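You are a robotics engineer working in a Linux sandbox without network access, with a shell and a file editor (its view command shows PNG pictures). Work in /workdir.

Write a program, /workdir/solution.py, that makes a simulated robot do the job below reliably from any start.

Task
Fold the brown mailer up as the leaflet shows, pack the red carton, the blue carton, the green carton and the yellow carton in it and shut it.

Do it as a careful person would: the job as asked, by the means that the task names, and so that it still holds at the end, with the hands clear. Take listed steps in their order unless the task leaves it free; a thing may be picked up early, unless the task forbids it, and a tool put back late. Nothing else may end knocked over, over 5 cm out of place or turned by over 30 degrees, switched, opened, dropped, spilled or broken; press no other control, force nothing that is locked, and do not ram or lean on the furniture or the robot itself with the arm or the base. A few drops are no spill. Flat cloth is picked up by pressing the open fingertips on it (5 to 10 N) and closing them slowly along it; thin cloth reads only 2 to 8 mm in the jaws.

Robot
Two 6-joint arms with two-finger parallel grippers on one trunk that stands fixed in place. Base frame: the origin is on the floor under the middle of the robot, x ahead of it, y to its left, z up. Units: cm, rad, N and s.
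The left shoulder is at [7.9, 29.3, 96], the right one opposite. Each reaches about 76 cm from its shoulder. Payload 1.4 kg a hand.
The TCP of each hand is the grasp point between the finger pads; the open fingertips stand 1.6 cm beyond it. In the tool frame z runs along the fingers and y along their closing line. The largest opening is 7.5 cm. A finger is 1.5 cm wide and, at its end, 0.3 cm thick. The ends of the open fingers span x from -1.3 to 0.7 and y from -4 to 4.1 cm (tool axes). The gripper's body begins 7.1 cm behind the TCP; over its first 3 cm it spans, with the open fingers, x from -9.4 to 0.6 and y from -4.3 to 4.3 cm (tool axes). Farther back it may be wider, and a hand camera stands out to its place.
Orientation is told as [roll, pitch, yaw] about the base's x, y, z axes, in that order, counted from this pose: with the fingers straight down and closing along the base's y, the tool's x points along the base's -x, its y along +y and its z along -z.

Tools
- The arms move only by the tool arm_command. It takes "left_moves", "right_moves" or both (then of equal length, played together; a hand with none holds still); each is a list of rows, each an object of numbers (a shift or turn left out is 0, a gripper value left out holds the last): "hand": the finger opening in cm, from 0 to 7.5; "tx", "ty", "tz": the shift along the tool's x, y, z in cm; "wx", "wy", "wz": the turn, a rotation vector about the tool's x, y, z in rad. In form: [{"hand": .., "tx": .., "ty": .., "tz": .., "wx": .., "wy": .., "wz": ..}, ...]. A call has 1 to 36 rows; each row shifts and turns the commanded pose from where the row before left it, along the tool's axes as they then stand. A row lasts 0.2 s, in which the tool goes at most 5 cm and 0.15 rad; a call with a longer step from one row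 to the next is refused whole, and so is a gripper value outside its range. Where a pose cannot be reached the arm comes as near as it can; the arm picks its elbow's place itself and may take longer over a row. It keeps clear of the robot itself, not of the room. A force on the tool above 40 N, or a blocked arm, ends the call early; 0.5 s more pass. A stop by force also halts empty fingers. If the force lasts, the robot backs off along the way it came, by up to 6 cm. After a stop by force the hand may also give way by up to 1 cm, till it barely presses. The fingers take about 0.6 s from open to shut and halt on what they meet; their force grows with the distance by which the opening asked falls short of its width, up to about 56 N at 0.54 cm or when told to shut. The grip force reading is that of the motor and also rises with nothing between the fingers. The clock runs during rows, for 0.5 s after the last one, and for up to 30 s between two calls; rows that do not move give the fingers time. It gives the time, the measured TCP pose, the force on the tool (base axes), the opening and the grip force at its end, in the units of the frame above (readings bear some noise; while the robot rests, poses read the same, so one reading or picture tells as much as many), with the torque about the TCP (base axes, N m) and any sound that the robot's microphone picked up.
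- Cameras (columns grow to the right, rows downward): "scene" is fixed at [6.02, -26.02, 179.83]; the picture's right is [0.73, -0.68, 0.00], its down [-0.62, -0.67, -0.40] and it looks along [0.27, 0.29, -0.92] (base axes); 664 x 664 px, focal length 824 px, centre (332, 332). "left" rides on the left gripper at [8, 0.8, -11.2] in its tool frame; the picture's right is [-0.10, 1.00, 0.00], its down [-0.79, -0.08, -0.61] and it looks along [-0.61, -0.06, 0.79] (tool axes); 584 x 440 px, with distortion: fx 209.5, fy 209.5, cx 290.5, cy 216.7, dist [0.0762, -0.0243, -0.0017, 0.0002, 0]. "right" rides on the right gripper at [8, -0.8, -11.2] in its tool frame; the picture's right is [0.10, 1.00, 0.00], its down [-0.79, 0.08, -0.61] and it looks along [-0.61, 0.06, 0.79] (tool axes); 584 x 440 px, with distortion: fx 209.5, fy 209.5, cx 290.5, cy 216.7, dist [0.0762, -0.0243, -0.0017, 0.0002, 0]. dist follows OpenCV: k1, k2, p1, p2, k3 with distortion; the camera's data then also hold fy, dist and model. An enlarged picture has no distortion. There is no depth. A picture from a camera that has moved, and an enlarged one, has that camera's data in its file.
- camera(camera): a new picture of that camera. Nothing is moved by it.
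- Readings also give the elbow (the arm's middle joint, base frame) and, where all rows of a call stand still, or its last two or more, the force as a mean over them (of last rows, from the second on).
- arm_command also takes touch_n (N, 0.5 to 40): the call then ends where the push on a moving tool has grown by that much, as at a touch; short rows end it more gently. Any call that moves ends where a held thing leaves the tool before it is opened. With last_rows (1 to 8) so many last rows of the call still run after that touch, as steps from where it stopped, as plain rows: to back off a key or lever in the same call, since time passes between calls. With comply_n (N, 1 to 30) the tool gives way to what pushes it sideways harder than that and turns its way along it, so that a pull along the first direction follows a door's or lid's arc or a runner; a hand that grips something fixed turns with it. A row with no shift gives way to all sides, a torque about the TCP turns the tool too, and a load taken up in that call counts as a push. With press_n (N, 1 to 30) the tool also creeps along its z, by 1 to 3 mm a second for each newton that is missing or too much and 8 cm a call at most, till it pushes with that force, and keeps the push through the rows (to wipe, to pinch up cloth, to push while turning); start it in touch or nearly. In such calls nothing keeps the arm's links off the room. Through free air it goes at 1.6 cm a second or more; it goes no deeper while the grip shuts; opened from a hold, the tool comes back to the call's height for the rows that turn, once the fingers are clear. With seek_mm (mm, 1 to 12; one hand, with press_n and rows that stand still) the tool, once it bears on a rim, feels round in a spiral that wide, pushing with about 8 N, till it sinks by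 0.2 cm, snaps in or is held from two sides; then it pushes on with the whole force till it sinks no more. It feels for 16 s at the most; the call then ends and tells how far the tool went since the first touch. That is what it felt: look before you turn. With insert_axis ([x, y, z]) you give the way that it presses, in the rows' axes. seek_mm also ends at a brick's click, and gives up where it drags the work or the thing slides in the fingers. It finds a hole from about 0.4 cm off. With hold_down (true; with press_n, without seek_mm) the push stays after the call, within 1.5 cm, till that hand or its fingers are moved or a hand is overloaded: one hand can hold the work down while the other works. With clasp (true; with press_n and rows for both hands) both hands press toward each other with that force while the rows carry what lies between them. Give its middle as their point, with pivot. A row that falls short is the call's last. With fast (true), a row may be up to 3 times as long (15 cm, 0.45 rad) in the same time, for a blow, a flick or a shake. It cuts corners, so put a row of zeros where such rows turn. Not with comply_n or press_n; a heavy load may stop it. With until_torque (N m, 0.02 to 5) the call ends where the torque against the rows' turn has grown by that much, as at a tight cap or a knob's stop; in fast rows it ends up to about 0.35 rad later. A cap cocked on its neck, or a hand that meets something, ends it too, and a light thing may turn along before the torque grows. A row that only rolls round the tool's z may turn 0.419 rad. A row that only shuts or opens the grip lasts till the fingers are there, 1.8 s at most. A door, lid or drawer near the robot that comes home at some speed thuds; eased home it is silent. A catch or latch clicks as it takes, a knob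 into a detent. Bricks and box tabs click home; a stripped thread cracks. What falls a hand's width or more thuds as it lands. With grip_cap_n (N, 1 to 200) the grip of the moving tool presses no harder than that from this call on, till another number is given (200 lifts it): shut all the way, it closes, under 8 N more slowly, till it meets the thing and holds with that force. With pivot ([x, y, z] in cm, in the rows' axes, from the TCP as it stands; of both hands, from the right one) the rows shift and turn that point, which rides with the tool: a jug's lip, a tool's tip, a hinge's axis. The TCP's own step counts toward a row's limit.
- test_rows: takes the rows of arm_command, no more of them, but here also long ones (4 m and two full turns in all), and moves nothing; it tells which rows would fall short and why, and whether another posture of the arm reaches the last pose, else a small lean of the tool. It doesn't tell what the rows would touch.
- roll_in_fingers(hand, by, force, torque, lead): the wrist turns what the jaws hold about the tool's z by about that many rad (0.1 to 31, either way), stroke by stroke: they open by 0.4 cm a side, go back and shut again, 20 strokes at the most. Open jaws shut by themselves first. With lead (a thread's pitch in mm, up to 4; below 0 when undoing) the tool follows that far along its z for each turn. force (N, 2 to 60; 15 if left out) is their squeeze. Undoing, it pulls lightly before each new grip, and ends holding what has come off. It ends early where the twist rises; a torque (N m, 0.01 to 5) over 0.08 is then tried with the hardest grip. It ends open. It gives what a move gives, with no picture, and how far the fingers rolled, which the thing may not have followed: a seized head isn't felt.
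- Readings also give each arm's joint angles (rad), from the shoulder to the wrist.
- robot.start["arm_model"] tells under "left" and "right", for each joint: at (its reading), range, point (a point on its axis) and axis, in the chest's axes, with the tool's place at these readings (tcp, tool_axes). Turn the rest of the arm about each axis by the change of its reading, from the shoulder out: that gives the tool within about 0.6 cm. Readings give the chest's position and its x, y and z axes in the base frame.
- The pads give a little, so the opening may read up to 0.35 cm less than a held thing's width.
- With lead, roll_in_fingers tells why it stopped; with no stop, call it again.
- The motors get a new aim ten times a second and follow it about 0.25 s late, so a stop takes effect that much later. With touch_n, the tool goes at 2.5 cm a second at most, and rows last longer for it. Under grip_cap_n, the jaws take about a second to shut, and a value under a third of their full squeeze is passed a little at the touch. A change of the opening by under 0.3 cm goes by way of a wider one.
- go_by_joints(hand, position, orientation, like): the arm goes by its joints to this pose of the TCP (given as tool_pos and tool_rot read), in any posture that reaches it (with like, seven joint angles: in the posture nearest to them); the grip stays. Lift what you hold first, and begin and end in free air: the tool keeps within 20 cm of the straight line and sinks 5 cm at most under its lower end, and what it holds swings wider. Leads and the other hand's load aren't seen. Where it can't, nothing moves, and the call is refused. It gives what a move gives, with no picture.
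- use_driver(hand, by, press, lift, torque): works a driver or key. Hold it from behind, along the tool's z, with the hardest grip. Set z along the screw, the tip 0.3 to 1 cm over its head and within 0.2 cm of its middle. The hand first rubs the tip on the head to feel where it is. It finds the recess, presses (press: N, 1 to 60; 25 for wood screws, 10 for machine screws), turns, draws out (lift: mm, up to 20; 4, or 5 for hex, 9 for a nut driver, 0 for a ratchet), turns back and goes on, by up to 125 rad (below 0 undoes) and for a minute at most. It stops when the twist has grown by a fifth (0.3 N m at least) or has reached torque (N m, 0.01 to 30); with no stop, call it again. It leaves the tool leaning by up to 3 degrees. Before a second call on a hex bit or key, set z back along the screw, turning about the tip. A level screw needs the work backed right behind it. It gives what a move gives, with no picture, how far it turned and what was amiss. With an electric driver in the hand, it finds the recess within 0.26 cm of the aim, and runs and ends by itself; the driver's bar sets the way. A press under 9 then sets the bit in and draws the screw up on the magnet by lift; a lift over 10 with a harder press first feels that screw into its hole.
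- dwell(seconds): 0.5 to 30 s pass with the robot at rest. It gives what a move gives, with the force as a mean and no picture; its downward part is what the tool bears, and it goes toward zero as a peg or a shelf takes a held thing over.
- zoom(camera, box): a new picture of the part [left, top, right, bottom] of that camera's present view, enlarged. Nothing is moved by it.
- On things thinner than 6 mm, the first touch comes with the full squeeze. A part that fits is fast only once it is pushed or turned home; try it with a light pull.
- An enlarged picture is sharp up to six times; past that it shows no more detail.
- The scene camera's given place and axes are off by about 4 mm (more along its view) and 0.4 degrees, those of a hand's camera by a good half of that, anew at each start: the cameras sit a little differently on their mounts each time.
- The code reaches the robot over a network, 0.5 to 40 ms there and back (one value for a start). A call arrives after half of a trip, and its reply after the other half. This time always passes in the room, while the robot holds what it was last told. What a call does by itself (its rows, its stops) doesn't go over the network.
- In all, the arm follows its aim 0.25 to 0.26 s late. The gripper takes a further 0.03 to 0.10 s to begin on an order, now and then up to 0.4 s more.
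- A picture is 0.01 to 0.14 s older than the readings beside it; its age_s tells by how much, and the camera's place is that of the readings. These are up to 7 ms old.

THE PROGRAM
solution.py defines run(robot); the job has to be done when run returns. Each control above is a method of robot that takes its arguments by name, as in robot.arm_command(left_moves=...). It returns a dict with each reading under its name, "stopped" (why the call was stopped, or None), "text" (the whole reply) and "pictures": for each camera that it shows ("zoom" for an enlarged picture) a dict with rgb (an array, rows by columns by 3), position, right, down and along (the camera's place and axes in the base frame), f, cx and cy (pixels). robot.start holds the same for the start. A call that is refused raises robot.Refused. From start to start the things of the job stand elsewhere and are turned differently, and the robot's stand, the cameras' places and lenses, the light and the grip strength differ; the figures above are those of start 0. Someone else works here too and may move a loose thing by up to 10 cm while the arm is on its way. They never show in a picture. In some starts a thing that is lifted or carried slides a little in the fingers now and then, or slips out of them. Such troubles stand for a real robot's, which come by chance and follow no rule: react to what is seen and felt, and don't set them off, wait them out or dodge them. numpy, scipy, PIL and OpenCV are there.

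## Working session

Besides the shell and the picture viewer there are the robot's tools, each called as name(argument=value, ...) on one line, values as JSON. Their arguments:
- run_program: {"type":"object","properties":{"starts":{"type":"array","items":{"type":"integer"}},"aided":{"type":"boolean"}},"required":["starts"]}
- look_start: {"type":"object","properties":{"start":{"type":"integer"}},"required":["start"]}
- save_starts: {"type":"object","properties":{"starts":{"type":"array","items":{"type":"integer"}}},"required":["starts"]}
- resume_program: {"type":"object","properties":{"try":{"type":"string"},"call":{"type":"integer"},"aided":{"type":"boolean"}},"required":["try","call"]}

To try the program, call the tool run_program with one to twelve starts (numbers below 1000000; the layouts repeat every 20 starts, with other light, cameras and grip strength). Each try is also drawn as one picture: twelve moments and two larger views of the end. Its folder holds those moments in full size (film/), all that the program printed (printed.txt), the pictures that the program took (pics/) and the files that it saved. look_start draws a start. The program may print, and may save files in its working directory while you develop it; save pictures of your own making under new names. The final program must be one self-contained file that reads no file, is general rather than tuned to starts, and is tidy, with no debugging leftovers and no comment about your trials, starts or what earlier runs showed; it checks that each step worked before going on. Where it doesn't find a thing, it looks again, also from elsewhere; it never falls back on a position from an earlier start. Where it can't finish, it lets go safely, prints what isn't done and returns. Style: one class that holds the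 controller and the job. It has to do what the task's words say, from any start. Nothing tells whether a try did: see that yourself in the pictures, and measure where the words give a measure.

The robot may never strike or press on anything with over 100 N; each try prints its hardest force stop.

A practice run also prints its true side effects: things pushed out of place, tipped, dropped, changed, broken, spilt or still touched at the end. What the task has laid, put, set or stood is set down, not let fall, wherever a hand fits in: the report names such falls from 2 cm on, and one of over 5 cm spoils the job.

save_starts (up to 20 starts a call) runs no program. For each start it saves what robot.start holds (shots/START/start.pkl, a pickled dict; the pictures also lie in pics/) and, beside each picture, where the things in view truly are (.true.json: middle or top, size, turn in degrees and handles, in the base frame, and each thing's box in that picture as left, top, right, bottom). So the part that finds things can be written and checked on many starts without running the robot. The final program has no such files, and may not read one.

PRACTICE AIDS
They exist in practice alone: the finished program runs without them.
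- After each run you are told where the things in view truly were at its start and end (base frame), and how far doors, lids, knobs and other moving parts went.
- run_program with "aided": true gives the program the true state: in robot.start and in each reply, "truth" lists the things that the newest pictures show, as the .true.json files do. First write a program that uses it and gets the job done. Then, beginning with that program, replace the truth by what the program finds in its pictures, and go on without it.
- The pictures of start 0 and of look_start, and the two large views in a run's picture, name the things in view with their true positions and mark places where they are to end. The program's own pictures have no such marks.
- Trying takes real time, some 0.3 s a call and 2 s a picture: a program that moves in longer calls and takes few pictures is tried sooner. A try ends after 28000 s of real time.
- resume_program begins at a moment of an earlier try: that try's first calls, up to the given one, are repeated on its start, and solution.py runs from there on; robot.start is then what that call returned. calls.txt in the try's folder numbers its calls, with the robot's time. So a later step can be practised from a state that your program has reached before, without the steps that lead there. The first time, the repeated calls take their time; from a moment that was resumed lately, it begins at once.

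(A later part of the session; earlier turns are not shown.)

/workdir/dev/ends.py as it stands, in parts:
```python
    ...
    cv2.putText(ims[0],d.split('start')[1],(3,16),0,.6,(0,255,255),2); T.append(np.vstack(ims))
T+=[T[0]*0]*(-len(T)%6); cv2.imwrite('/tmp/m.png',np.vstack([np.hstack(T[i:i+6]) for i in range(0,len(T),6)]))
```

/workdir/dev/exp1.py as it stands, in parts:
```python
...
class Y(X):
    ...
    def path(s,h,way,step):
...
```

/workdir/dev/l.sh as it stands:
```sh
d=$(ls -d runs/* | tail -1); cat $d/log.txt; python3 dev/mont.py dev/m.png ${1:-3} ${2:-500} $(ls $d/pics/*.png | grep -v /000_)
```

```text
truly, parts that move: brown mailer left wall top turns from 90 (shut) to 0 (open) degrees: -0 at the start, -0 to 98.3 on the way, 81.4 at the end; brown mailer left outer wall turns from 90 (shut) to 0 (open) degrees: -0 at the start, -0 to 90.5 on the way, 89.5 at the end; brown mailer left inner wall turns from 90 (shut) to 0 (open) degrees: -0 at the start, -0 to 110.9 on the way, 97.8 at the end; brown mailer left back ear turns from 90 (shut) to 0 (open) degrees: 0 at the start, -7.1 to 143.7 on the way, 89.5 at the end; brown mailer left front ear turns from 90 (shut) to 0 (open) degrees: -0 at the start, -27.8 to 144.6 on the way, 89.4 at the end; brown mailer left lid wing turns from 90 (shut) to 0 (open) degrees: 0 at the start, 0 to 160.1 on the way, 90.8 at the end; brown mailer back wall turns from 90 (shut) to 0 (open) degrees: -0 at the start, -0.1 to 150.4 on the way, 91.4 at the end; brown mailer front wall turns from 90 (shut) to 0 (open) degrees: 0 at the start, 0 to 148.6 on the way, 85.2 at the end
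The mailer is folded, packed and shut.

start 266: the program ran to its end; ended at 1003 s after 679 calls; force stops 0; side effects: none; picture: runs/093_start266/film.png
truly, at the start (base frame, cm): brown mailer middle [32.4, 2.1, 74.1], turned -100.0 degrees; red carton middle [44.3, 18.9, 75.0], turned -96.0 degrees; brown mailer inside top [32.8, 2.0, 74.3], turned -100.0 degrees; blue carton middle [42.2, -16.4, 75.0], turned -178.0 degrees; green carton middle [54.6, 18.0, 75.0], turned -107.0 degrees; yellow carton middle [53.7, -17.7, 75.0], turned 48.0 degrees; brown mailer left inner wall middle [35.3, 19.5, 74.1], turned to -0.0 degrees (shut 90.0, open 0.0); brown mailer right wall top middle [29.9, -12.4, 74.1], turned to -0.0 degrees (shut 90.0, open 0.0); brown mailer left wall top middle [34.8, 16.5, 74.1], turned to -0.0 degrees (shut 90.0, open 0.0); brown mailer right outer wall middle [30.4, -9.4, 74.1], turned to -0.0 degrees (shut 90.0, open 0.0); brown mailer right inner wall middle [29.4, -15.4, 74.1], turned to -0.0 degrees (shut 90.0, open 0.0); brown mailer left outer wall middle [34.3, 13.5, 74.1], turned to -0.0 degrees (shut 90.0, open 0.0); brown mailer right back ear middle [38.2, -9.8, 74.1], turned to 0.0 degrees (shut 90.0, open 0.0); brown mailer right front ear middle [22.9, -7.2, 74.1], turned to -0.0 degrees (shut 90.0, open 0.0); brown mailer left front ear middle [26.5, 13.9, 74.1], turned to -0.0 degrees (shut 90.0, open 0.0); brown mailer left back ear middle [41.8, 11.3, 74.1], turned to 0.0 degrees (shut 90.0, open 0.0)
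truly, at the end (base frame, cm): brown mailer middle [37.5, 0.3, 74.1], turned -88.0 degrees; red carton middle [40.7, 3.9, 75.3], turned -88.0 degrees; brown mailer inside top [37.9, 0.3, 74.3], turned -88.0 degrees; blue carton middle [40.9, -2.8, 75.3], turned -87.0 degrees; yellow carton middle [36.3, -2.8, 75.3], turned 92.0 degrees; brown mailer right wall top middle [37.8, -8.2, 79.7], turned to 81.2 degrees (shut 90.0, open 0.0); brown mailer left wall top middle [37.2, 8.8, 79.7], turned to 80.7 degrees (shut 90.0, open 0.0); brown mailer right outer wall middle [37.8, -8.5, 76.9], turned to 89.5 degrees (shut 90.0, open 0.0); brown mailer left outer wall middle [37.2, 9.2, 76.9], turned to 89.6 degrees (shut 90.0, open 0.0); brown mailer right front ear middle [34.7, -8.3, 76.9], turned to 89.4 degrees (shut 90.0, open 0.0); brown mailer right inner wall middle [37.8, -7.8, 77.1], turned to 97.9 degrees (shut 90.0, open 0.0); brown mailer left inner wall middle [37.2, 8.5, 77.1], turned to 98.5 degrees (shut 90.0, open 0.0); brown mailer left back ear middle [40.1, 8.9, 76.7], turned to 89.5 degrees (shut 90.0, open 0.0); brown mailer right lid wing middle [37.8, -7.3, 77.4], turned to 93.1 degrees (shut 90.0, open 0.0); brown mailer right back ear middle [40.6, -8.1, 76.7], turned to 89.5 degrees (shut 90.0, open 0.0); brown mailer left front ear middle [34.1, 8.7, 76.9], turned to 89.4 degrees (shut 90.0, open 0.0)
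truly, parts that move: brown mailer left inner wall turns from 90 (shut) to 0 (open) degrees: -0 at the start, -0 to 111.9 on the way, 98.5 at the end; brown mailer right wall top turns from 90 (shut) to 0 (open) degrees: -0 at the start, -0.9 to 98.1 on the way, 81.2 at the end; brown mailer left wall top turns from 90 (shut) to 0 (open) degrees: -0 at the start, -0 to 98.4 on the way, 80.7 at the end; brown mailer right outer wall turns from 90 (shut) to 0 (open) degrees: -0 at the start, -0.4 to 90.5 on the way, 89.5 at the end; brown mailer right inner wall turns from 90 (shut) to 0 (open) degrees: -0 at the start, -0 to 110.8 on the way, 97.9 at the end; brown mailer left outer wall turns from 90 (shut) to 0 (open) degrees: -0 at the start, -0 to 90.5 on the way, 89.6 at the end; brown mailer right back ear turns from 90 (shut) to 0 (open) degrees: 0 at the start, -49.1 to 140.8 on the way, 89.5 at the end; brown mailer right front ear turns from 90 (shut) to 0 (open) degrees: -0 at the start, -32.5 to 145.9 on the way, 89.4 at the end
The mailer is folded, packed and shut.

start 267: the program ran to its end; ended at 1834 s after 1578 calls; force stops 0; side effects: none; picture: runs/093_start267/film.png
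truly, at the start (base frame, cm): brown mailer middle [33.9, -9.4, 74.1], turned -103.0 degrees; red carton middle [32.7, 15.1, 75.0], turned 103.0 degrees; brown mailer inside top [34.3, -9.5, 74.3], turned -103.0 degrees; blue carton middle [39.7, -30.4, 75.0], turned 135.0 degrees; green carton middle [54.3, 12.8, 75.0], turned 170.0 degrees; yellow carton middle [51.2, -30.7, 75.0], turned 10.0 degrees; brown mailer right outer wall middle [31.3, -20.7, 74.1], turned to -0.0 degrees (shut 90.0, open 0.0); brown mailer right wall top middle [30.6, -23.7, 74.1], turned to -0.0 degrees (shut 90.0, open 0.0); brown mailer right inner wall middle [29.9, -26.6, 74.1], turned to -0.0 degrees (shut 90.0, open 0.0); brown mailer right back ear middle [39.0, -21.6, 74.1], turned to 0.0 degrees (shut 90.0, open 0.0); brown mailer right front ear middle [23.9, -18.1, 74.1], turned to -0.0 degrees (shut 90.0, open 0.0); brown mailer back wall middle [41.6, -11.2, 74.1], turned to -0.0 degrees (shut 90.0, open 0.0); brown mailer right lid wing middle [47.0, -22.4, 74.1], turned to 0.0 degrees (shut 90.0, open 0.0); brown mailer front wall middle [26.2, -7.6, 74.1], turned to 0.0 degrees (shut 90.0, open 0.0); brown mailer lid middle [49.1, -12.9, 74.1], turned to -0.0 degrees (shut 90.0, open 0.0); brown mailer left back ear middle [43.9, -0.7, 74.1], turned to 0.0 degrees (shut 90.0, open 0.0)
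truly, at the end (base frame, cm): brown mailer middle [37.1, -0.2, 74.1], turned -90.0 degrees; red carton middle [48.5, -2.2, 75.0], turned 104.0 degrees; brown mailer inside top [37.5, -0.2, 74.3], turned -90.0 degrees; blue carton middle [42.2, -30.9, 75.0], turned 126.0 degrees; green carton middle [54.3, 12.8, 75.0], turned 170.0 degrees; yellow carton middle [51.2, -30.7, 75.0], turned 10.0 degrees; brown mailer left lid wing middle [42.8, 9.5, 84.7], turned to -0.4 degrees (shut 90.0, open 0.0); brown mailer right lid wing middle [42.7, -9.9, 84.7], turned to 0.3 degrees (shut 90.0, open 0.0); brown mailer left wall top middle [37.1, 8.4, 79.7], turned to 79.8 degrees (shut 90.0, open 0.0); brown mailer right wall top middle [37.0, -8.7, 79.7], turned to 80.9 degrees (shut 90.0, open 0.0); brown mailer left outer wall middle [37.1, 8.7, 76.9], turned to 89.5 degrees (shut 90.0, open 0.0); brown mailer left inner wall middle [37.1, 8.0, 77.1], turned to 99.3 degrees (shut 90.0, open 0.0); brown mailer left front ear middle [34.1, 8.4, 76.8], turned to 89.4 degrees (shut 90.0, open 0.0); brown mailer right outer wall middle [37.0, -9.0, 76.9], turned to 89.5 degrees (shut 90.0, open 0.0); brown mailer left back ear middle [40.2, 8.3, 76.9], turned to 89.4 degrees (shut 90.0, open 0.0); brown mailer right back ear middle [40.1, -8.7, 76.9], turned to 89.4 degrees (shut 90.0, open 0.0)
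truly, parts that move: brown mailer right outer wall turns from 90 (shut) to 0 (open) degrees: -0 at the start, -0 to 90.5 on the way, 89.5 at the end; brown mailer right wall top turns from 90 (shut) to 0 (open) degrees: -0 at the start, -0 to 98.5 on the way, 80.9 at the end; brown mailer right inner wall turns from 90 (shut) to 0 (open) degrees: -0 at the start, -0 to 111.4 on the way, 98.2 at the end; brown mailer right back ear turns from 90 (shut) to 0 (open) degrees: 0 at the start, -58.5 to 144.1 on the way, 89.4 at the end; brown mailer right front ear turns from 90 (shut) to 0 (open) degrees: -0 at the start, -29.7 to 145.8 on the way, 89.4 at the end; brown mailer back wall turns from 90 (shut) to 0 (open) degrees: -0 at the start, -0 to 156.1 on the way, 86.8 at the end; brown mailer right lid wing turns from 90 (shut) to 0 (open) degrees: 0 at the start, 0 to 0.5 on the way, 0.3 at the end; brown mailer front wall turns from 90 (shut) to 0 (open) degrees: 0 at the start, 0 to 149 on the way, 87.8 at the end
moving the red carton: the fingers missed the red carton
moving the red carton: the red carton is not where it was
moving the red carton: the red carton is not where it was
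moving the red carton: the red carton is not where it was
moving the red carton: the red carton is not where it was
moving the red carton: the red carton is not where it was
moving the red carton: the red carton is not where it was
moving the red carton: the red carton is not where it was
moving the red carton: the red carton is not where it was
moving the red carton: the red carton is not where it was
moving the red carton: the red carton is not where it was
moving the red carton: the red carton is not where it was
moving the red carton: the red carton is not where it was
moving the red carton: the red carton is not where it was
moving the red carton: the red carton is not where it was
moving the red carton: the red carton is not where it was
moving the red carton: the red carton is not where it was
moving the red carton: the red carton is not where it was
moving the red carton: the red carton is not where it was
moving the red carton: the red carton is not where it was
moving the red carton: the red carton is not where it was
moving the red carton: the red carton is not where it was
moving the red carton: the red carton is not where it was
moving the red carton: the red carton is not where it was
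Giving up: the cartons could not all be packed.
Not done: pack the cartons, fold the wings and the tuck, shut the lid.

start 268: the program ran to its end; ended at 1090 s after 759 calls; force stops 0; side effects: none; picture: runs/093_start268/film.png
truly, at the start (base frame, cm): brown mailer middle [29.9, 7.9, 74.1], turned -100.0 degrees; red carton middle [50.1, 27.5, 75.0], turned -148.0 degrees; brown mailer inside top [30.3, 7.9, 74.3], turned -100.0 degrees; blue carton middle [42.4, -10.4, 75.0], turned 145.0 degrees; green carton middle [59.4, 37.2, 75.0], turned -179.0 degrees; yellow carton middle [53.3, -9.3, 75.0], turned -28.0 degrees; brown mailer left inner wall middle [32.8, 25.4, 74.1], turned to -0.0 degrees (shut 90.0, open 0.0); brown mailer left wall top middle [32.3, 22.4, 74.1], turned to -0.0 degrees (shut 90.0, open 0.0); brown mailer left outer wall middle [31.8, 19.4, 74.1], turned to -0.0 degrees (shut 90.0, open 0.0); brown mailer left back ear middle [39.3, 17.2, 74.1], turned to 0.0 degrees (shut 90.0, open 0.0); brown mailer left front ear middle [24.0, 19.8, 74.1], turned to -0.0 degrees (shut 90.0, open 0.0); brown mailer left lid wing middle [47.0, 14.9, 74.1], turned to 0.0 degrees (shut 90.0, open 0.0); brown mailer back wall middle [37.7, 6.6, 74.1], turned to -0.0 degrees (shut 90.0, open 0.0); brown mailer front wall middle [22.1, 9.2, 74.1], turned to 0.0 degrees (shut 90.0, open 0.0); brown mailer lid middle [45.3, 5.3, 74.1], turned to -0.0 degrees (shut 90.0, open 0.0); brown mailer right inner wall middle [26.9, -9.5, 74.1], turned to -0.0 degrees (shut 90.0, open 0.0)
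truly, at the end (base frame, cm): brown mailer middle [36.5, 3.7, 74.1], turned -89.0 degrees; red carton middle [39.6, 6.8, 75.3], turned 91.0 degrees; brown mailer inside top [36.9, 3.7, 74.3], turned -89.0 degrees; blue carton middle [39.7, 0.4, 75.3], turned 93.0 degrees; green carton middle [35.3, 7.2, 75.3], turned 91.0 degrees; yellow carton middle [35.3, -0.1, 75.3], turned 93.0 degrees; brown mailer right wall top middle [36.7, -4.8, 79.7], turned to 81.5 degrees (shut 90.0, open 0.0); brown mailer left wall top middle [36.3, 12.2, 79.7], turned to 81.0 degrees (shut 90.0, open 0.0); brown mailer right outer wall middle [36.7, -5.2, 76.9], turned to 89.5 degrees (shut 90.0, open 0.0); brown mailer left outer wall middle [36.2, 12.5, 76.9], turned to 89.6 degrees (shut 90.0, open 0.0); brown mailer right front ear middle [33.6, -4.9, 76.9], turned to 89.4 degrees (shut 90.0, open 0.0); brown mailer right inner wall middle [36.7, -4.4, 77.1], turned to 97.7 degrees (shut 90.0, open 0.0); brown mailer left inner wall middle [36.3, 11.8, 77.1], turned to 98.2 degrees (shut 90.0, open 0.0); brown mailer right back ear middle [39.5, -4.7, 76.7], turned to 89.5 degrees (shut 90.0, open 0.0); brown mailer left back ear middle [39.1, 12.3, 76.7], turned to 89.5 degrees (shut 90.0, open 0.0); brown mailer right lid wing middle [36.7, -3.9, 77.4], turned to 94.3 degrees (shut 90.0, open 0.0)
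truly, parts that move: brown mailer left inner wall turns from 90 (shut) to 0 (open) degrees: -0 at the start, -0 to 110.3 on the way, 98.2 at the end; brown mailer left wall top turns from 90 (shut) to 0 (open) degrees: -0 at the start, -0 to 98.5 on the way, 81 at the end; brown mailer left outer wall turns from 90 (shut) to 0 (open) degrees: -0 at the start, -0 to 90.5 on the way, 89.6 at the end; brown mailer left back ear turns from 90 (shut) to 0 (open) degrees: 0 at the start, -21.7 to 141.5 on the way, 89.5 at the end; brown mailer left front ear turns from 90 (shut) to 0 (open) degrees: -0 at the start, -29.3 to 145.9 on the way, 89.4 at the end; brown mailer left lid wing turns from 90 (shut) to 0 (open) degrees: 0 at the start, 0 to 163.4 on the way, 93.5 at the end; brown mailer back wall turns from 90 (shut) to 0 (open) degrees: -0 at the start, -0 to 152.5 on the way, 91.4 at the end; brown mailer front wall turns from 90 (shut) to 0 (open) degrees: 0 at the start, 0 to 149 on the way, 85.8 at the end
moving the blue carton: the fingers missed the blue carton
The mailer is folded, packed and shut.

start 269: the program ran to its end; ended at 1015 s after 689 calls; force stops 0; side effects: none; picture: runs/093_start269/film.png
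truly, at the start (base frame, cm): brown mailer middle [35.4, 0.9, 74.1], turned -77.0 degrees; red carton middle [47.5, 28.6, 75.0], turned -169.0 degrees; brown mailer inside top [35.8, 1.0, 74.3], turned -77.0 degrees; blue carton middle [51.2, -15.0, 75.0], turned 146.0 degrees; green carton middle [56.9, 19.4, 75.0], turned 52.0 degrees; yellow carton middle [59.5, -12.0, 75.0], turned -178.0 degrees; brown mailer left inner wall middle [31.4, 18.1, 74.1], turned to -0.0 degrees (shut 90.0, open 0.0); brown mailer left wall top middle [32.1, 15.2, 74.1], turned to -0.0 degrees (shut 90.0, open 0.0); brown mailer left outer wall middle [32.8, 12.2, 74.1], turned to -0.0 degrees (shut 90.0, open 0.0); brown mailer left back ear middle [40.6, 13.1, 74.1], turned to 0.0 degrees (shut 90.0, open 0.0); brown mailer left front ear middle [25.5, 9.6, 74.1], turned to -0.0 degrees (shut 90.0, open 0.0); brown mailer left lid wing middle [48.5, 13.9, 74.1], turned to 0.0 degrees (shut 90.0, open 0.0); brown mailer back wall middle [43.2, 2.7, 74.1], turned to -0.0 degrees (shut 90.0, open 0.0); brown mailer front wall middle [27.8, -0.9, 74.1], turned to 0.0 degrees (shut 90.0, open 0.0); brown mailer lid middle [50.7, 4.5, 74.1], turned to -0.0 degrees (shut 90.0, open 0.0); brown mailer tuck flap middle [57.9, 6.1, 74.1], turned to -0.0 degrees (shut 90.0, open 0.0)
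truly, at the end (base frame, cm): brown mailer middle [37.7, 1.3, 74.1], turned -89.0 degrees; red carton middle [40.8, 4.8, 75.3], turned 91.0 degrees; brown mailer inside top [38.1, 1.3, 74.3], turned -89.0 degrees; blue carton middle [41.1, -1.6, 75.3], turned -88.0 degrees; yellow carton middle [36.6, -2.1, 75.3], turned -86.0 degrees; brown mailer right wall top middle [37.9, -7.3, 79.7], turned to 81.1 degrees (shut 90.0, open 0.0); brown mailer left wall top middle [37.5, 9.8, 79.7], turned to 79.8 degrees (shut 90.0, open 0.0); brown mailer right outer wall middle [37.9, -7.6, 76.9], turned to 89.5 degrees (shut 90.0, open 0.0); brown mailer right front ear middle [34.8, -7.3, 76.9], turned to 89.4 degrees (shut 90.0, open 0.0); brown mailer left outer wall middle [37.5, 10.1, 76.9], turned to 89.6 degrees (shut 90.0, open 0.0); brown mailer right inner wall middle [37.9, -6.9, 77.1], turned to 98.0 degrees (shut 90.0, open 0.0); brown mailer right back ear middle [40.7, -7.2, 76.7], turned to 89.5 degrees (shut 90.0, open 0.0); brown mailer right lid wing middle [37.9, -6.3, 77.4], turned to 93.7 degrees (shut 90.0, open 0.0); brown mailer left inner wall middle [37.5, 9.4, 77.1], turned to 99.4 degrees (shut 90.0, open 0.0); brown mailer left back ear middle [40.3, 9.8, 76.7], turned to 89.5 degrees (shut 90.0, open 0.0); brown mailer left front ear middle [34.4, 9.7, 76.9], turned to 89.4 degrees (shut 90.0, open 0.0)
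truly, parts that move: brown mailer left inner wall turns from 90 (shut) to 0 (open) degrees: -0 at the start, -0 to 111.6 on the way, 99.4 at the end; brown mailer left wall top turns from 90 (shut) to 0 (open) degrees: -0 at the start, -0 to 98.7 on the way, 79.8 at the end; brown mailer left outer wall turns from 90 (shut) to 0 (open) degrees: -0 at the start, -0 to 90.5 on the way, 89.6 at the end; brown mailer left back ear turns from 90 (shut) to 0 (open) degrees: 0 at the start, -8.7 to 140.7 on the way, 89.5 at the end; brown mailer left front ear turns from 90 (shut) to 0 (open) degrees: -0 at the start, -32.6 to 145.8 on the way, 89.4 at the end; brown mailer left lid wing turns from 90 (shut) to 0 (open) degrees: 0 at the start, 0 to 162.4 on the way, 92.9 at the end; brown mailer back wall turns from 90 (shut) to 0 (open) degrees: -0 at the start, -0 to 151.4 on the way, 91.4 at the end; brown mailer front wall turns from 90 (shut) to 0 (open) degrees: 0 at the start, 0 to 149.7 on the way, 86.5 at the end
moving the red carton: stopped in row 24 (left hand): the held thing left the tool; the commanded pose is now the measured one
The mailer is folded, packed and shut.
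```

View /workdir/runs/093_start267/film.png

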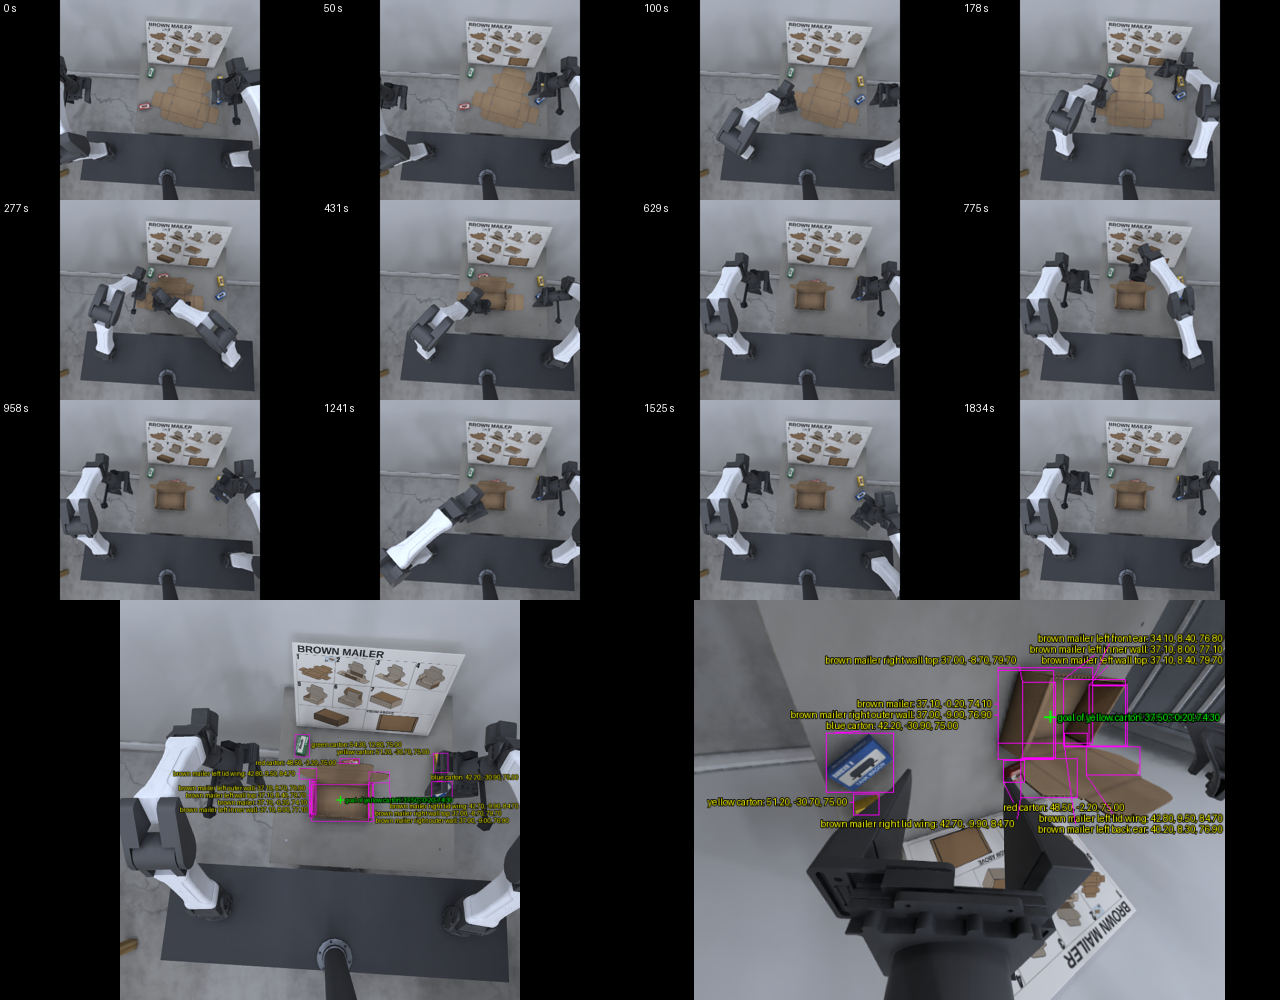

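```bash
cd /workdir; ls runs/093_start267 runs/093_start267/film; ls runs/093_start267/pics | grep png | wc -l; ls runs/093_start267/pics | grep png | sed -n '1,200p' | tr '\n' ' ' | cut -c1-1500; echo; sed -n '78,100p' runs/093_start267/calls.txt | cut -c1-120; grep -n "def " src/c_see.py
```

```text
runs/093_start267:
calls.txt
film
film.png
pics
printed.txt
solution.py

runs/093_start267/film:
00_0s.png
01_50s.png
02_100s.png
03_178s.png
04_277s.png
05_431s.png
06_629s.png
07_775s.png
08_958s.png
09_1241s.png
10_1525s.png
11_1834s.png
770
000_left.png 000_right.png 000_scene.png 003_zoom.png 007_left.png 009_left.png 011_left.png 014_left.png 016_left.png 019_left.png 021_left.png 024_left.png 026_left.png 028_left.png 031_left.png 033_left.png 035_left.png 038_left.png 040_left.png 045_zoom.png 049_right.png 051_right.png 053_right.png 056_right.png 058_right.png 060_right.png 063_right.png 066_right.png 068_right.png 070_right.png 073_right.png 075_right.png 077_right.png 080_right.png 082_right.png 087_zoom.png 090_zoom.png 091_zoom.png 092_zoom.png 093_zoom.png 094_zoom.png 096_zoom.png 1000_zoom.png 1001_zoom.png 1007_zoom.png 1010_zoom.png 1011_zoom.png 1012_zoom.png 1013_zoom.png 1014_zoom.png 1015_zoom.png 1016_zoom.png 1017_zoom.png 1018_zoom.png 1019_zoom.png 1020_zoom.png 1021_zoom.png 1022_zoom.png 1023_zoom.png 1025_zoom.png 1026_zoom.png 102_zoom.png 1030_zoom.png 1034_zoom.png 1035_zoom.png 1039_zoom.png 1040_zoom.png 1041_zoom.png 1045_zoom.png 1049_zoom.png 1050_zoom.png 1055_zoom.png 1058_zoom.png 1059_zoom.png 1060_zoom.png 1061_zoom.png 1062_zoom.png 1063_zoom.png 1064_zoom.png 1065_zoom.png 1066_zoom.png 1067_zoom.png 1068_zoom.png 1069_zoom.png 1070_zoom.png 1071_zoom.png 1072_zoom.png 1074_zoom.png 1075_zoom.png 1080_zoom.png 1084_zoom.png 1085_zoom.png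 1089_zoom.png 1090_zoom.png 1091_zoom.png 1095_zoom.png 1099_zoom.png 1100_zoom.png 1105_zoom.png 1108_zoom.png 1109_zoom.png 1110_zoom.png 1111_zoom.png 1112_zoom.png 1113_zoom.png 1114_zoom.png 1115_zoom.png 1116_zoom.png 1117_zoom.png 

78 91.4 s zoom
79 91.6 s zoom
80 91.9 s zoom
81 92.2 s zoom
82 93.9 s arm_command
83 96.3 s arm_command
84 99.7 s arm_command
85 101.0 s arm_command
86 101.1 s zoom
87 102.5 s arm_command
88 105.5 s arm_command
89 106.7 s arm_command
90 109.2 s arm_command
91 111.0 s arm_command
92 112.3 s arm_command
93 113.9 s arm_command
94 116.8 s arm_command
95 116.9 s zoom
96 117.0 s zoom
97 117.0 s zoom
98 117.5 s zoom
99 119.6 s arm_command
100 122.6 s arm_command
3:    def arm_parts(self, s, q, p, R):
10:    def solids(self):
15:    def camera(self, eye):
22:    def view(self, eye, points=None):
36:    def state(self):
39:    def eyes(self):
43:    def mailer_views(self, state, margin):
49:    def is_latched(self, hinge):
52:    def slack(self):
54:        def play(hinge):
60:    def adopt(self, state):
63:    def glance(self, *hinges):
70:    def look(self, *hinges):
72:        def best(fits):
92:    def park(self, s, spot=PARKING[0]):
96:    def parking_places(self, s):
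98:        def hidden(spot):
105:    def find_blank(self, camera_slack=(0, 0)):
122:    def note_table(self):
128:    def find_leaflet(self, view):
130:        def contrast(points, step):
135:        def evidence(middle):
145:    def viewpoint(self, s, target, distance, *angles):
151:    def calibrate(self, s):
172:    def recentre(self):
183:    def survey(self):
201:    def carton_area(self):
204:    def find_cartons(self, colours=COLOURS):
206:        def is_clear(misfit, carton):
230:    def see_carton(self, eye, colour, guess):
```

```bash
cd /workdir; cat > /tmp/mm.py <<'E'
import sys,glob,os,cv2,numpy as np
d,a,b=sys.argv[1],int(sys.argv[2]),int(sys.argv[3]); size=int(sys.argv[4]) if len(sys.argv)>4 else 300
F=sorted([(int(os.path.basename(f).split('_')[0]),f) for f in glob.glob(d+'/pics/*.png')]); F=[x for x in F if a<=x[0]<=b]
T=[]
for n,f in F:
    im=cv2.imread(f); k=size/max(im.shape[:2]); im=cv2.resize(im,None,fx=k,fy=k,interpolation=cv2.INTER_AREA); t=np.zeros((size,size,3),'u1'); t[:im.shape[0],:im.shape[1]]=im[:size,:size]; cv2.putText(t,str(n),(3,16),0,.6,(0,255,255),2); T.append(t)
c=1500//size; T+=[T[0]*0]*(-len(T)%c); cv2.imwrite('/tmp/m.png',np.vstack([np.hstack(T[i:i+c]) for i in range(0,len(T),c)])); print(len(F))
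E
python3 /tmp/mm.py runs/093_start267 87 160 250; sed -n 1,104p src/c_see.py; sed -n 183,260p src/c_see.py
```

```text
21
    # ------------------------------------------------------------------ seeing

    def arm_parts(self, s, q, p, R):
        """The corners of the convex parts of an arm, from its joint angles and its hand's pose."""
        _, shoulder, elbow, wrist, hand, _ = forward(self.arm[s], q)[2]
        links = (shoulder, elbow), (elbow + 5 * Z, wrist), (wrist, hand)
        return ([p + part @ R.T for part in hand_parts(self.width(s))]
                + [np.r_[corners(a, 3.6), corners(b, 3.6)] for a, b in links])

    def solids(self):
        """The corners of the robot's convex parts."""
        beam = [corners(vec(5, y, 82.9), vec(11.8, 6, 3)) for y in range(-36, 37, 12)]
        return beam + [part for s in SIDES for part in self.arm_parts(s, self.read_joints(s), *self.hand_pose(s))]

    def camera(self, eye):
        """A camera as it really stands, and its axes as the robot gives them."""
        if eye == SCENE:
            return self.scene, self.given_scene.R
        arm = self.arm[eye]
        return mounted(arm.lens, *self.hand_pose(eye), arm.fit), self.read_pose(eye)[1] @ arm.lens.R

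    def view(self, eye, points=None):
        """Takes a picture: the whole one, or an enlarged one of the part that holds some points."""
        camera, given = self.camera(eye)
        if points is None:
            picture = self.robot.camera(camera=NAME[eye])['pictures'][NAME[eye]]
        else:
            pixels = project(camera, points)
            low = np.clip(pixels.min(0), 0, camera.size - 80)
            box = np.r_[low, np.clip(pixels.max(0), low + 80, camera.size)].astype(int).tolist()
            picture = self.robot.zoom(camera=NAME[eye], box=box)['pictures']['zoom']
        taken = camera_of(picture)
        taken = taken._replace(p=camera.p, R=camera.R @ given.T @ taken.R)
        return view_of(picture, self.grey[eye], taken, self.solids())

    def state(self):
        return np.r_[self.box, list(self.fold.values())]

    def eyes(self):
        """The scene camera and those of the hands that are not at work."""
        return [SCENE] + [s for s in SIDES if not self.arm[s].way_out]

    def mailer_views(self, state, margin):
        origins, axes = shape_of(state)
        points = origins[EDGES.panel] + np.einsum('nij,nj->ni', axes[EDGES.panel], EDGES.point)
        return [self.view(eye, np.vstack([corners(point, vec(margin, margin, 1)) for point in points[::8]]))
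                for eye in self.eyes()]

    def is_latched(self, hinge):
        return hinge[1] in self.latched and hinge[0] != 'wing'

    def slack(self):
        """How far the mailer's x, y, yaw and hinges are likely to have moved since the last look."""
        def play(hinge):
            if self.is_latched(hinge):
                return 0.3
            return 3 if abs(self.fold[hinge]) > 3 or hinge == 'lid' else 0.7
        return np.r_[1.5, 1.5, 5, list(map(play, HINGES))]

    def adopt(self, state):
        self.box, self.fold = state[:3], dict(zip(HINGES, state[3:]))

    def glance(self, *hinges):
        """Finds the mailer if it lies about as expected.  The named hinges may be far from their supposed angles."""
        _, matched, state = fit_mailer(self.mailer_views(self.state(), 3), self.state(), self.slack(), hinges)
        if matched > 0.72:
            self.adopt(state)
        return matched > 0.72

    def look(self, *hinges):
        """Finds the mailer by a glance or, failing that, by a wide search from several places."""
        def best(fits):
            return max(fits, key=lambda fit: fit[0])
        hinges = [hinge for hinge in hinges if not self.is_latched(hinge)]
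        if self.glance(*hinges):
            return
        expected, slack = self.state(), self.slack()
        loose = [hinge for hinge, play in zip(HINGES, slack[3:]) if play > 1 or hinge in hinges]
        for spot in (None, vec(-4, 27, 22), vec(4, 20, 30)):
            for s in self.eyes()[1:] if spot is not None else ():
                self.go(s, Way(spot), wait=0.4)
            views = self.mailer_views(expected, 14)
            starts = expected, search_pose(views, expected, 12, 40)
            _, _, state = best(fit_mailer(views, start, slack, hinges) for start in starts)
            views = self.mailer_views(state, 3)
            _, matched, state = best(fit_mailer(views, state, slack, scan) for scan in (hinges, loose))
            if matched > 0.55:
                self.adopt(state)
                return
        raise InterruptedError('the mailer cannot be made out')

    def park(self, s, spot=PARKING[0]):
        """Takes a hand out to its side of the robot."""
        self.go(s, self.to_box(s, spot * vec(1, s, 1) + TABLE * Z)._replace(grip=7.5))

    def parking_places(self, s):
        """Where a hand may wait; first come the places where its arm hides least of the table."""
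        def hidden(spot):
            q = self.solve(s, spot * vec(1, s, 1) + TABLE * Z, DOWN, EASY)[0]
            view = View(self.scene, depth_map(self.scene, self.arm_parts(s, q, *forward(self.arm[s], q)[:2])))
            return 0.02 * PARKING.index(spot) - in_sight(view, points).mean()
        points = np.array(list(product(range(22, 65, 3), self.box[1] + np.arange(-21, 22, 3), [TABLE])))
        return sorted(PARKING, key=hidden)

    def survey(self):
        """Finds the blank, calibrates both hands on it, and finds the cartons."""
        self.find_blank((0.5, 0.5))
        for s in SIDES:
            for _ in range(3):
                before, enough = self.box, self.calibrate(s)
                self.find_blank()
                if enough and np.abs(self.box - before).max() < 0.4:
                    break
                self.arm[s].fit[:] = 0
            else:
                raise RuntimeError(f'the {NAME[s]} hand could not be calibrated')
        self.recentre()
        self.find_cartons()
        self.note_table()
        self.lead = self.lead_hand()
        self.choose_work_place()

    def carton_area(self):
        return self.table + vec(-1, 1)[:, None] * vec(10, 20)

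    def find_cartons(self, colours=COLOURS):
        """Finds cartons with the scene camera; the hands look from several places for those that are hidden."""
        def is_clear(misfit, carton):
            return misfit < 0.15 or misfit < 0.5 and self.is_packed(carton)
        area = self.carton_area()
        best = {colour: self.see_carton(SCENE, colour, self.cartons.get(colour)) for colour in colours}
        for spot, eye in [(None, SCENE), *product((None, vec(0, 3, 0), vec(10, 16, 0), vec(-2, 16, 0)), SIDES)]:
            missing = [colour for colour in colours if not is_clear(*best[colour])]
            if not missing:
                break
            if spot is not None:
                target = vec(max(self.box[0], 35), self.box[1], TABLE) + spot * vec(1, eye, 1)
                self.approach(eye, self.viewpoint(eye, target, 40, -60, 15, 15))
            elif eye != SCENE:
                self.withdraw(eye)
            wide = self.view(eye, corners(vec(*area.mean(0), TABLE), vec(*np.ptp(area, axis=0) / 2, 0)))
            for colour in missing:
                found = self.see_carton(eye, colour, fit_carton(wide, colour, area)[1])
                best[colour] = min(best[colour], found, key=lambda pair: pair[0])
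            if spot is not None:
                self.withdraw(eye)
        for colour, (misfit, carton) in best.items():
            if misfit > 0.7:
                raise RuntimeError(f'the {colour} carton was not found')
            self.cartons[colour] = carton

    def see_carton(self, eye, colour, guess):
        """Takes a close look at where a carton should be.  Gives the misfit and the block that is seen."""
        if guess is None:
            return np.inf, None
        view = self.view(eye, corners(frame(guess.pose)[0] + Z, vec(6, 6, 2)))
        return fit_carton(view, colour, self.carton_area())
```

View /tmp/m.png

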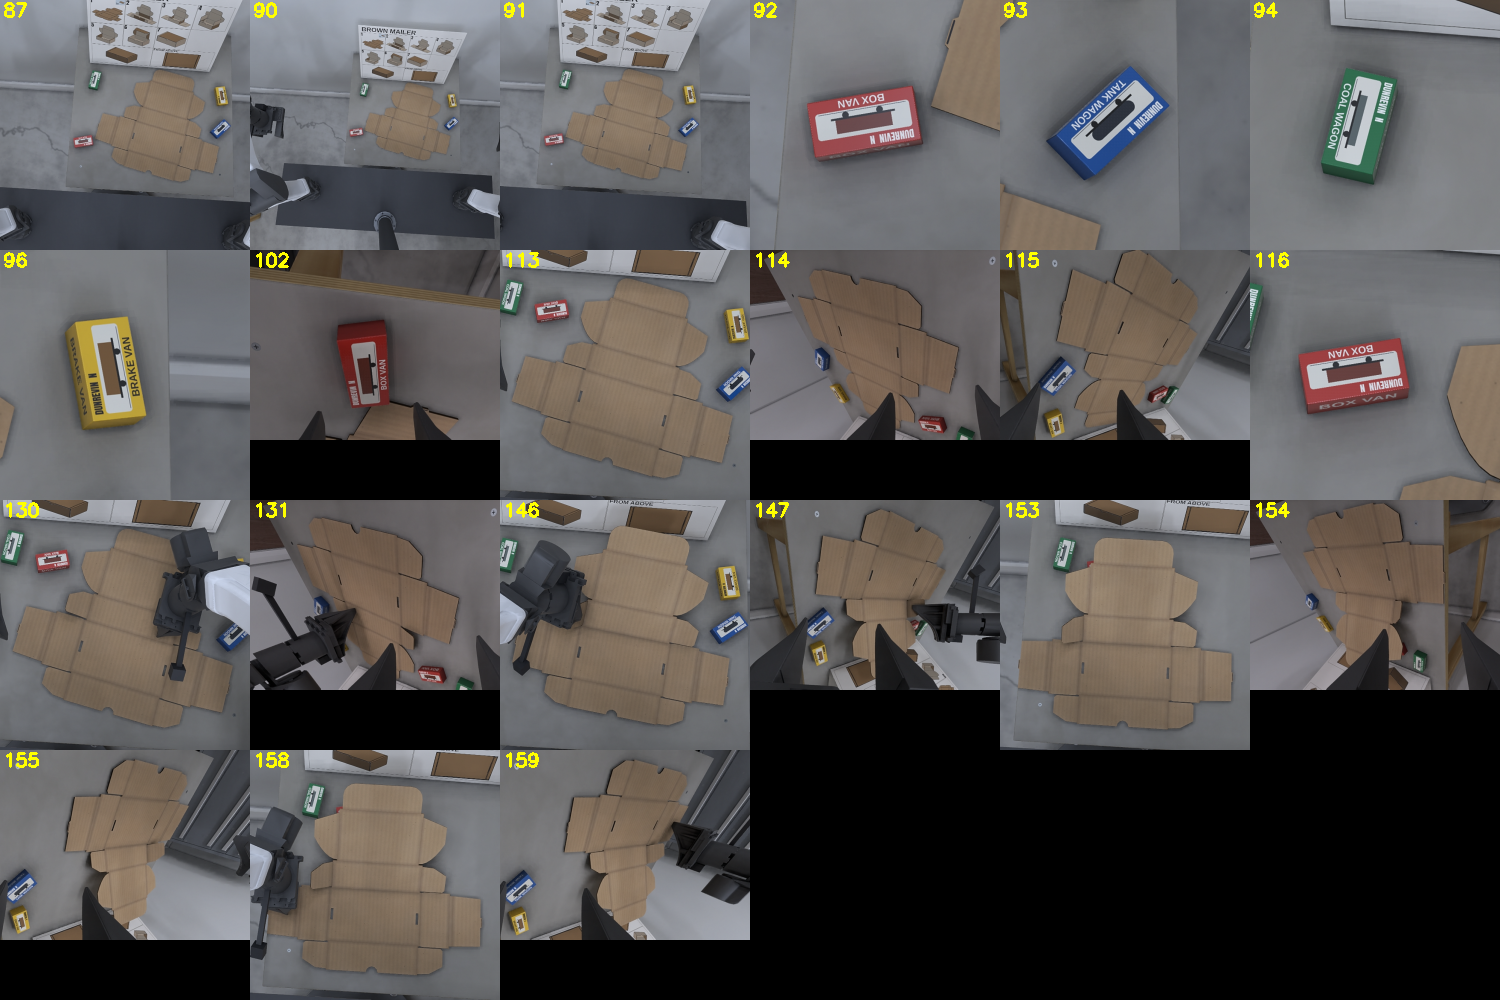

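```bash
cd /workdir; awk '$2>540 && $2<800' runs/093_start267/calls.txt | awk '{printf "%s:%s ", $1, substr($4,1,1)}' | cut -c1-1500; python3 /tmp/mm.py runs/093_start267 440 520 187
```

```text
353:a 354:a 355:a 356:a 357:z 358:z 359:a 360:a 361:a 362:a 363:a 364:a 365:a 366:a 367:a 368:a 369:a 370:a 371:a 372:a 373:a 374:a 375:a 376:a 377:z 378:z 379:a 380:a 381:a 382:a 383:z 384:z 385:z 386:z 387:z 388:z 389:z 390:z 391:z 392:z 393:z 394:z 395:z 396:a 397:z 398:z 399:a 400:a 401:a 402:z 403:a 404:a 405:a 406:z 407:a 408:a 409:a 410:z 411:z 412:a 413:a 414:a 415:a 416:z 417:a 418:a 419:a 420:a 421:z 422:z 423:z 424:z 425:z 426:z 427:z 428:z 429:z 430:z 431:z 432:z 433:z 434:z 435:a 436:z 437:z 438:a 439:a 440:a 441:z 442:a 443:a 444:a 445:z 446:z 447:a 448:a 449:a 450:z 451:z 452:z 453:a 454:a 455:a 456:z 457:a 458:a 459:a 460:z 461:z 462:a 463:a 464:a 465:a 466:z 467:a 468:a 469:z 470:z 471:z 472:z 473:z 474:z 475:z 476:z 477:z 478:z 479:z 480:z 481:z 482:z 483:a 484:z 485:z 486:a 487:a 488:a 489:z 490:a 491:a 492:a 493:z 494:z 495:a 496:a 497:a 498:z 499:z 500:z 501:a 502:a 503:a 504:z 505:a 506:a 507:a 508:z 509:z 510:a 511:a 512:a 513:a 514:z 515:a 516:a 517:z 518:z 519:z 520:z 521:z 522:z 523:z 524:z 525:z 526:z 527:z 528:z 529:z 530:z 531:a 532:z 533:z 534:a 535:a 536:a 537:z 538:a 539:a 540:a 541:z 542:z 543:a 544:a 545:a 546:z 547:z 548:z 549:a 550:a 551:a 552:z 553:a 554:a 555:a 556:z 557:z 558:a 559:a 560:a 561:a 562:z 563:a 564:a 565:z 566:z 567:z 568:z 569:z 570:z 571:z 572:z 573:z 574:z 575:z 576:z 577:z 578:z 579:a 580:z 581:z 582:a 583:a 584:a 585:z 586:a 587:a 588:a 589:z 590:z 
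38
```

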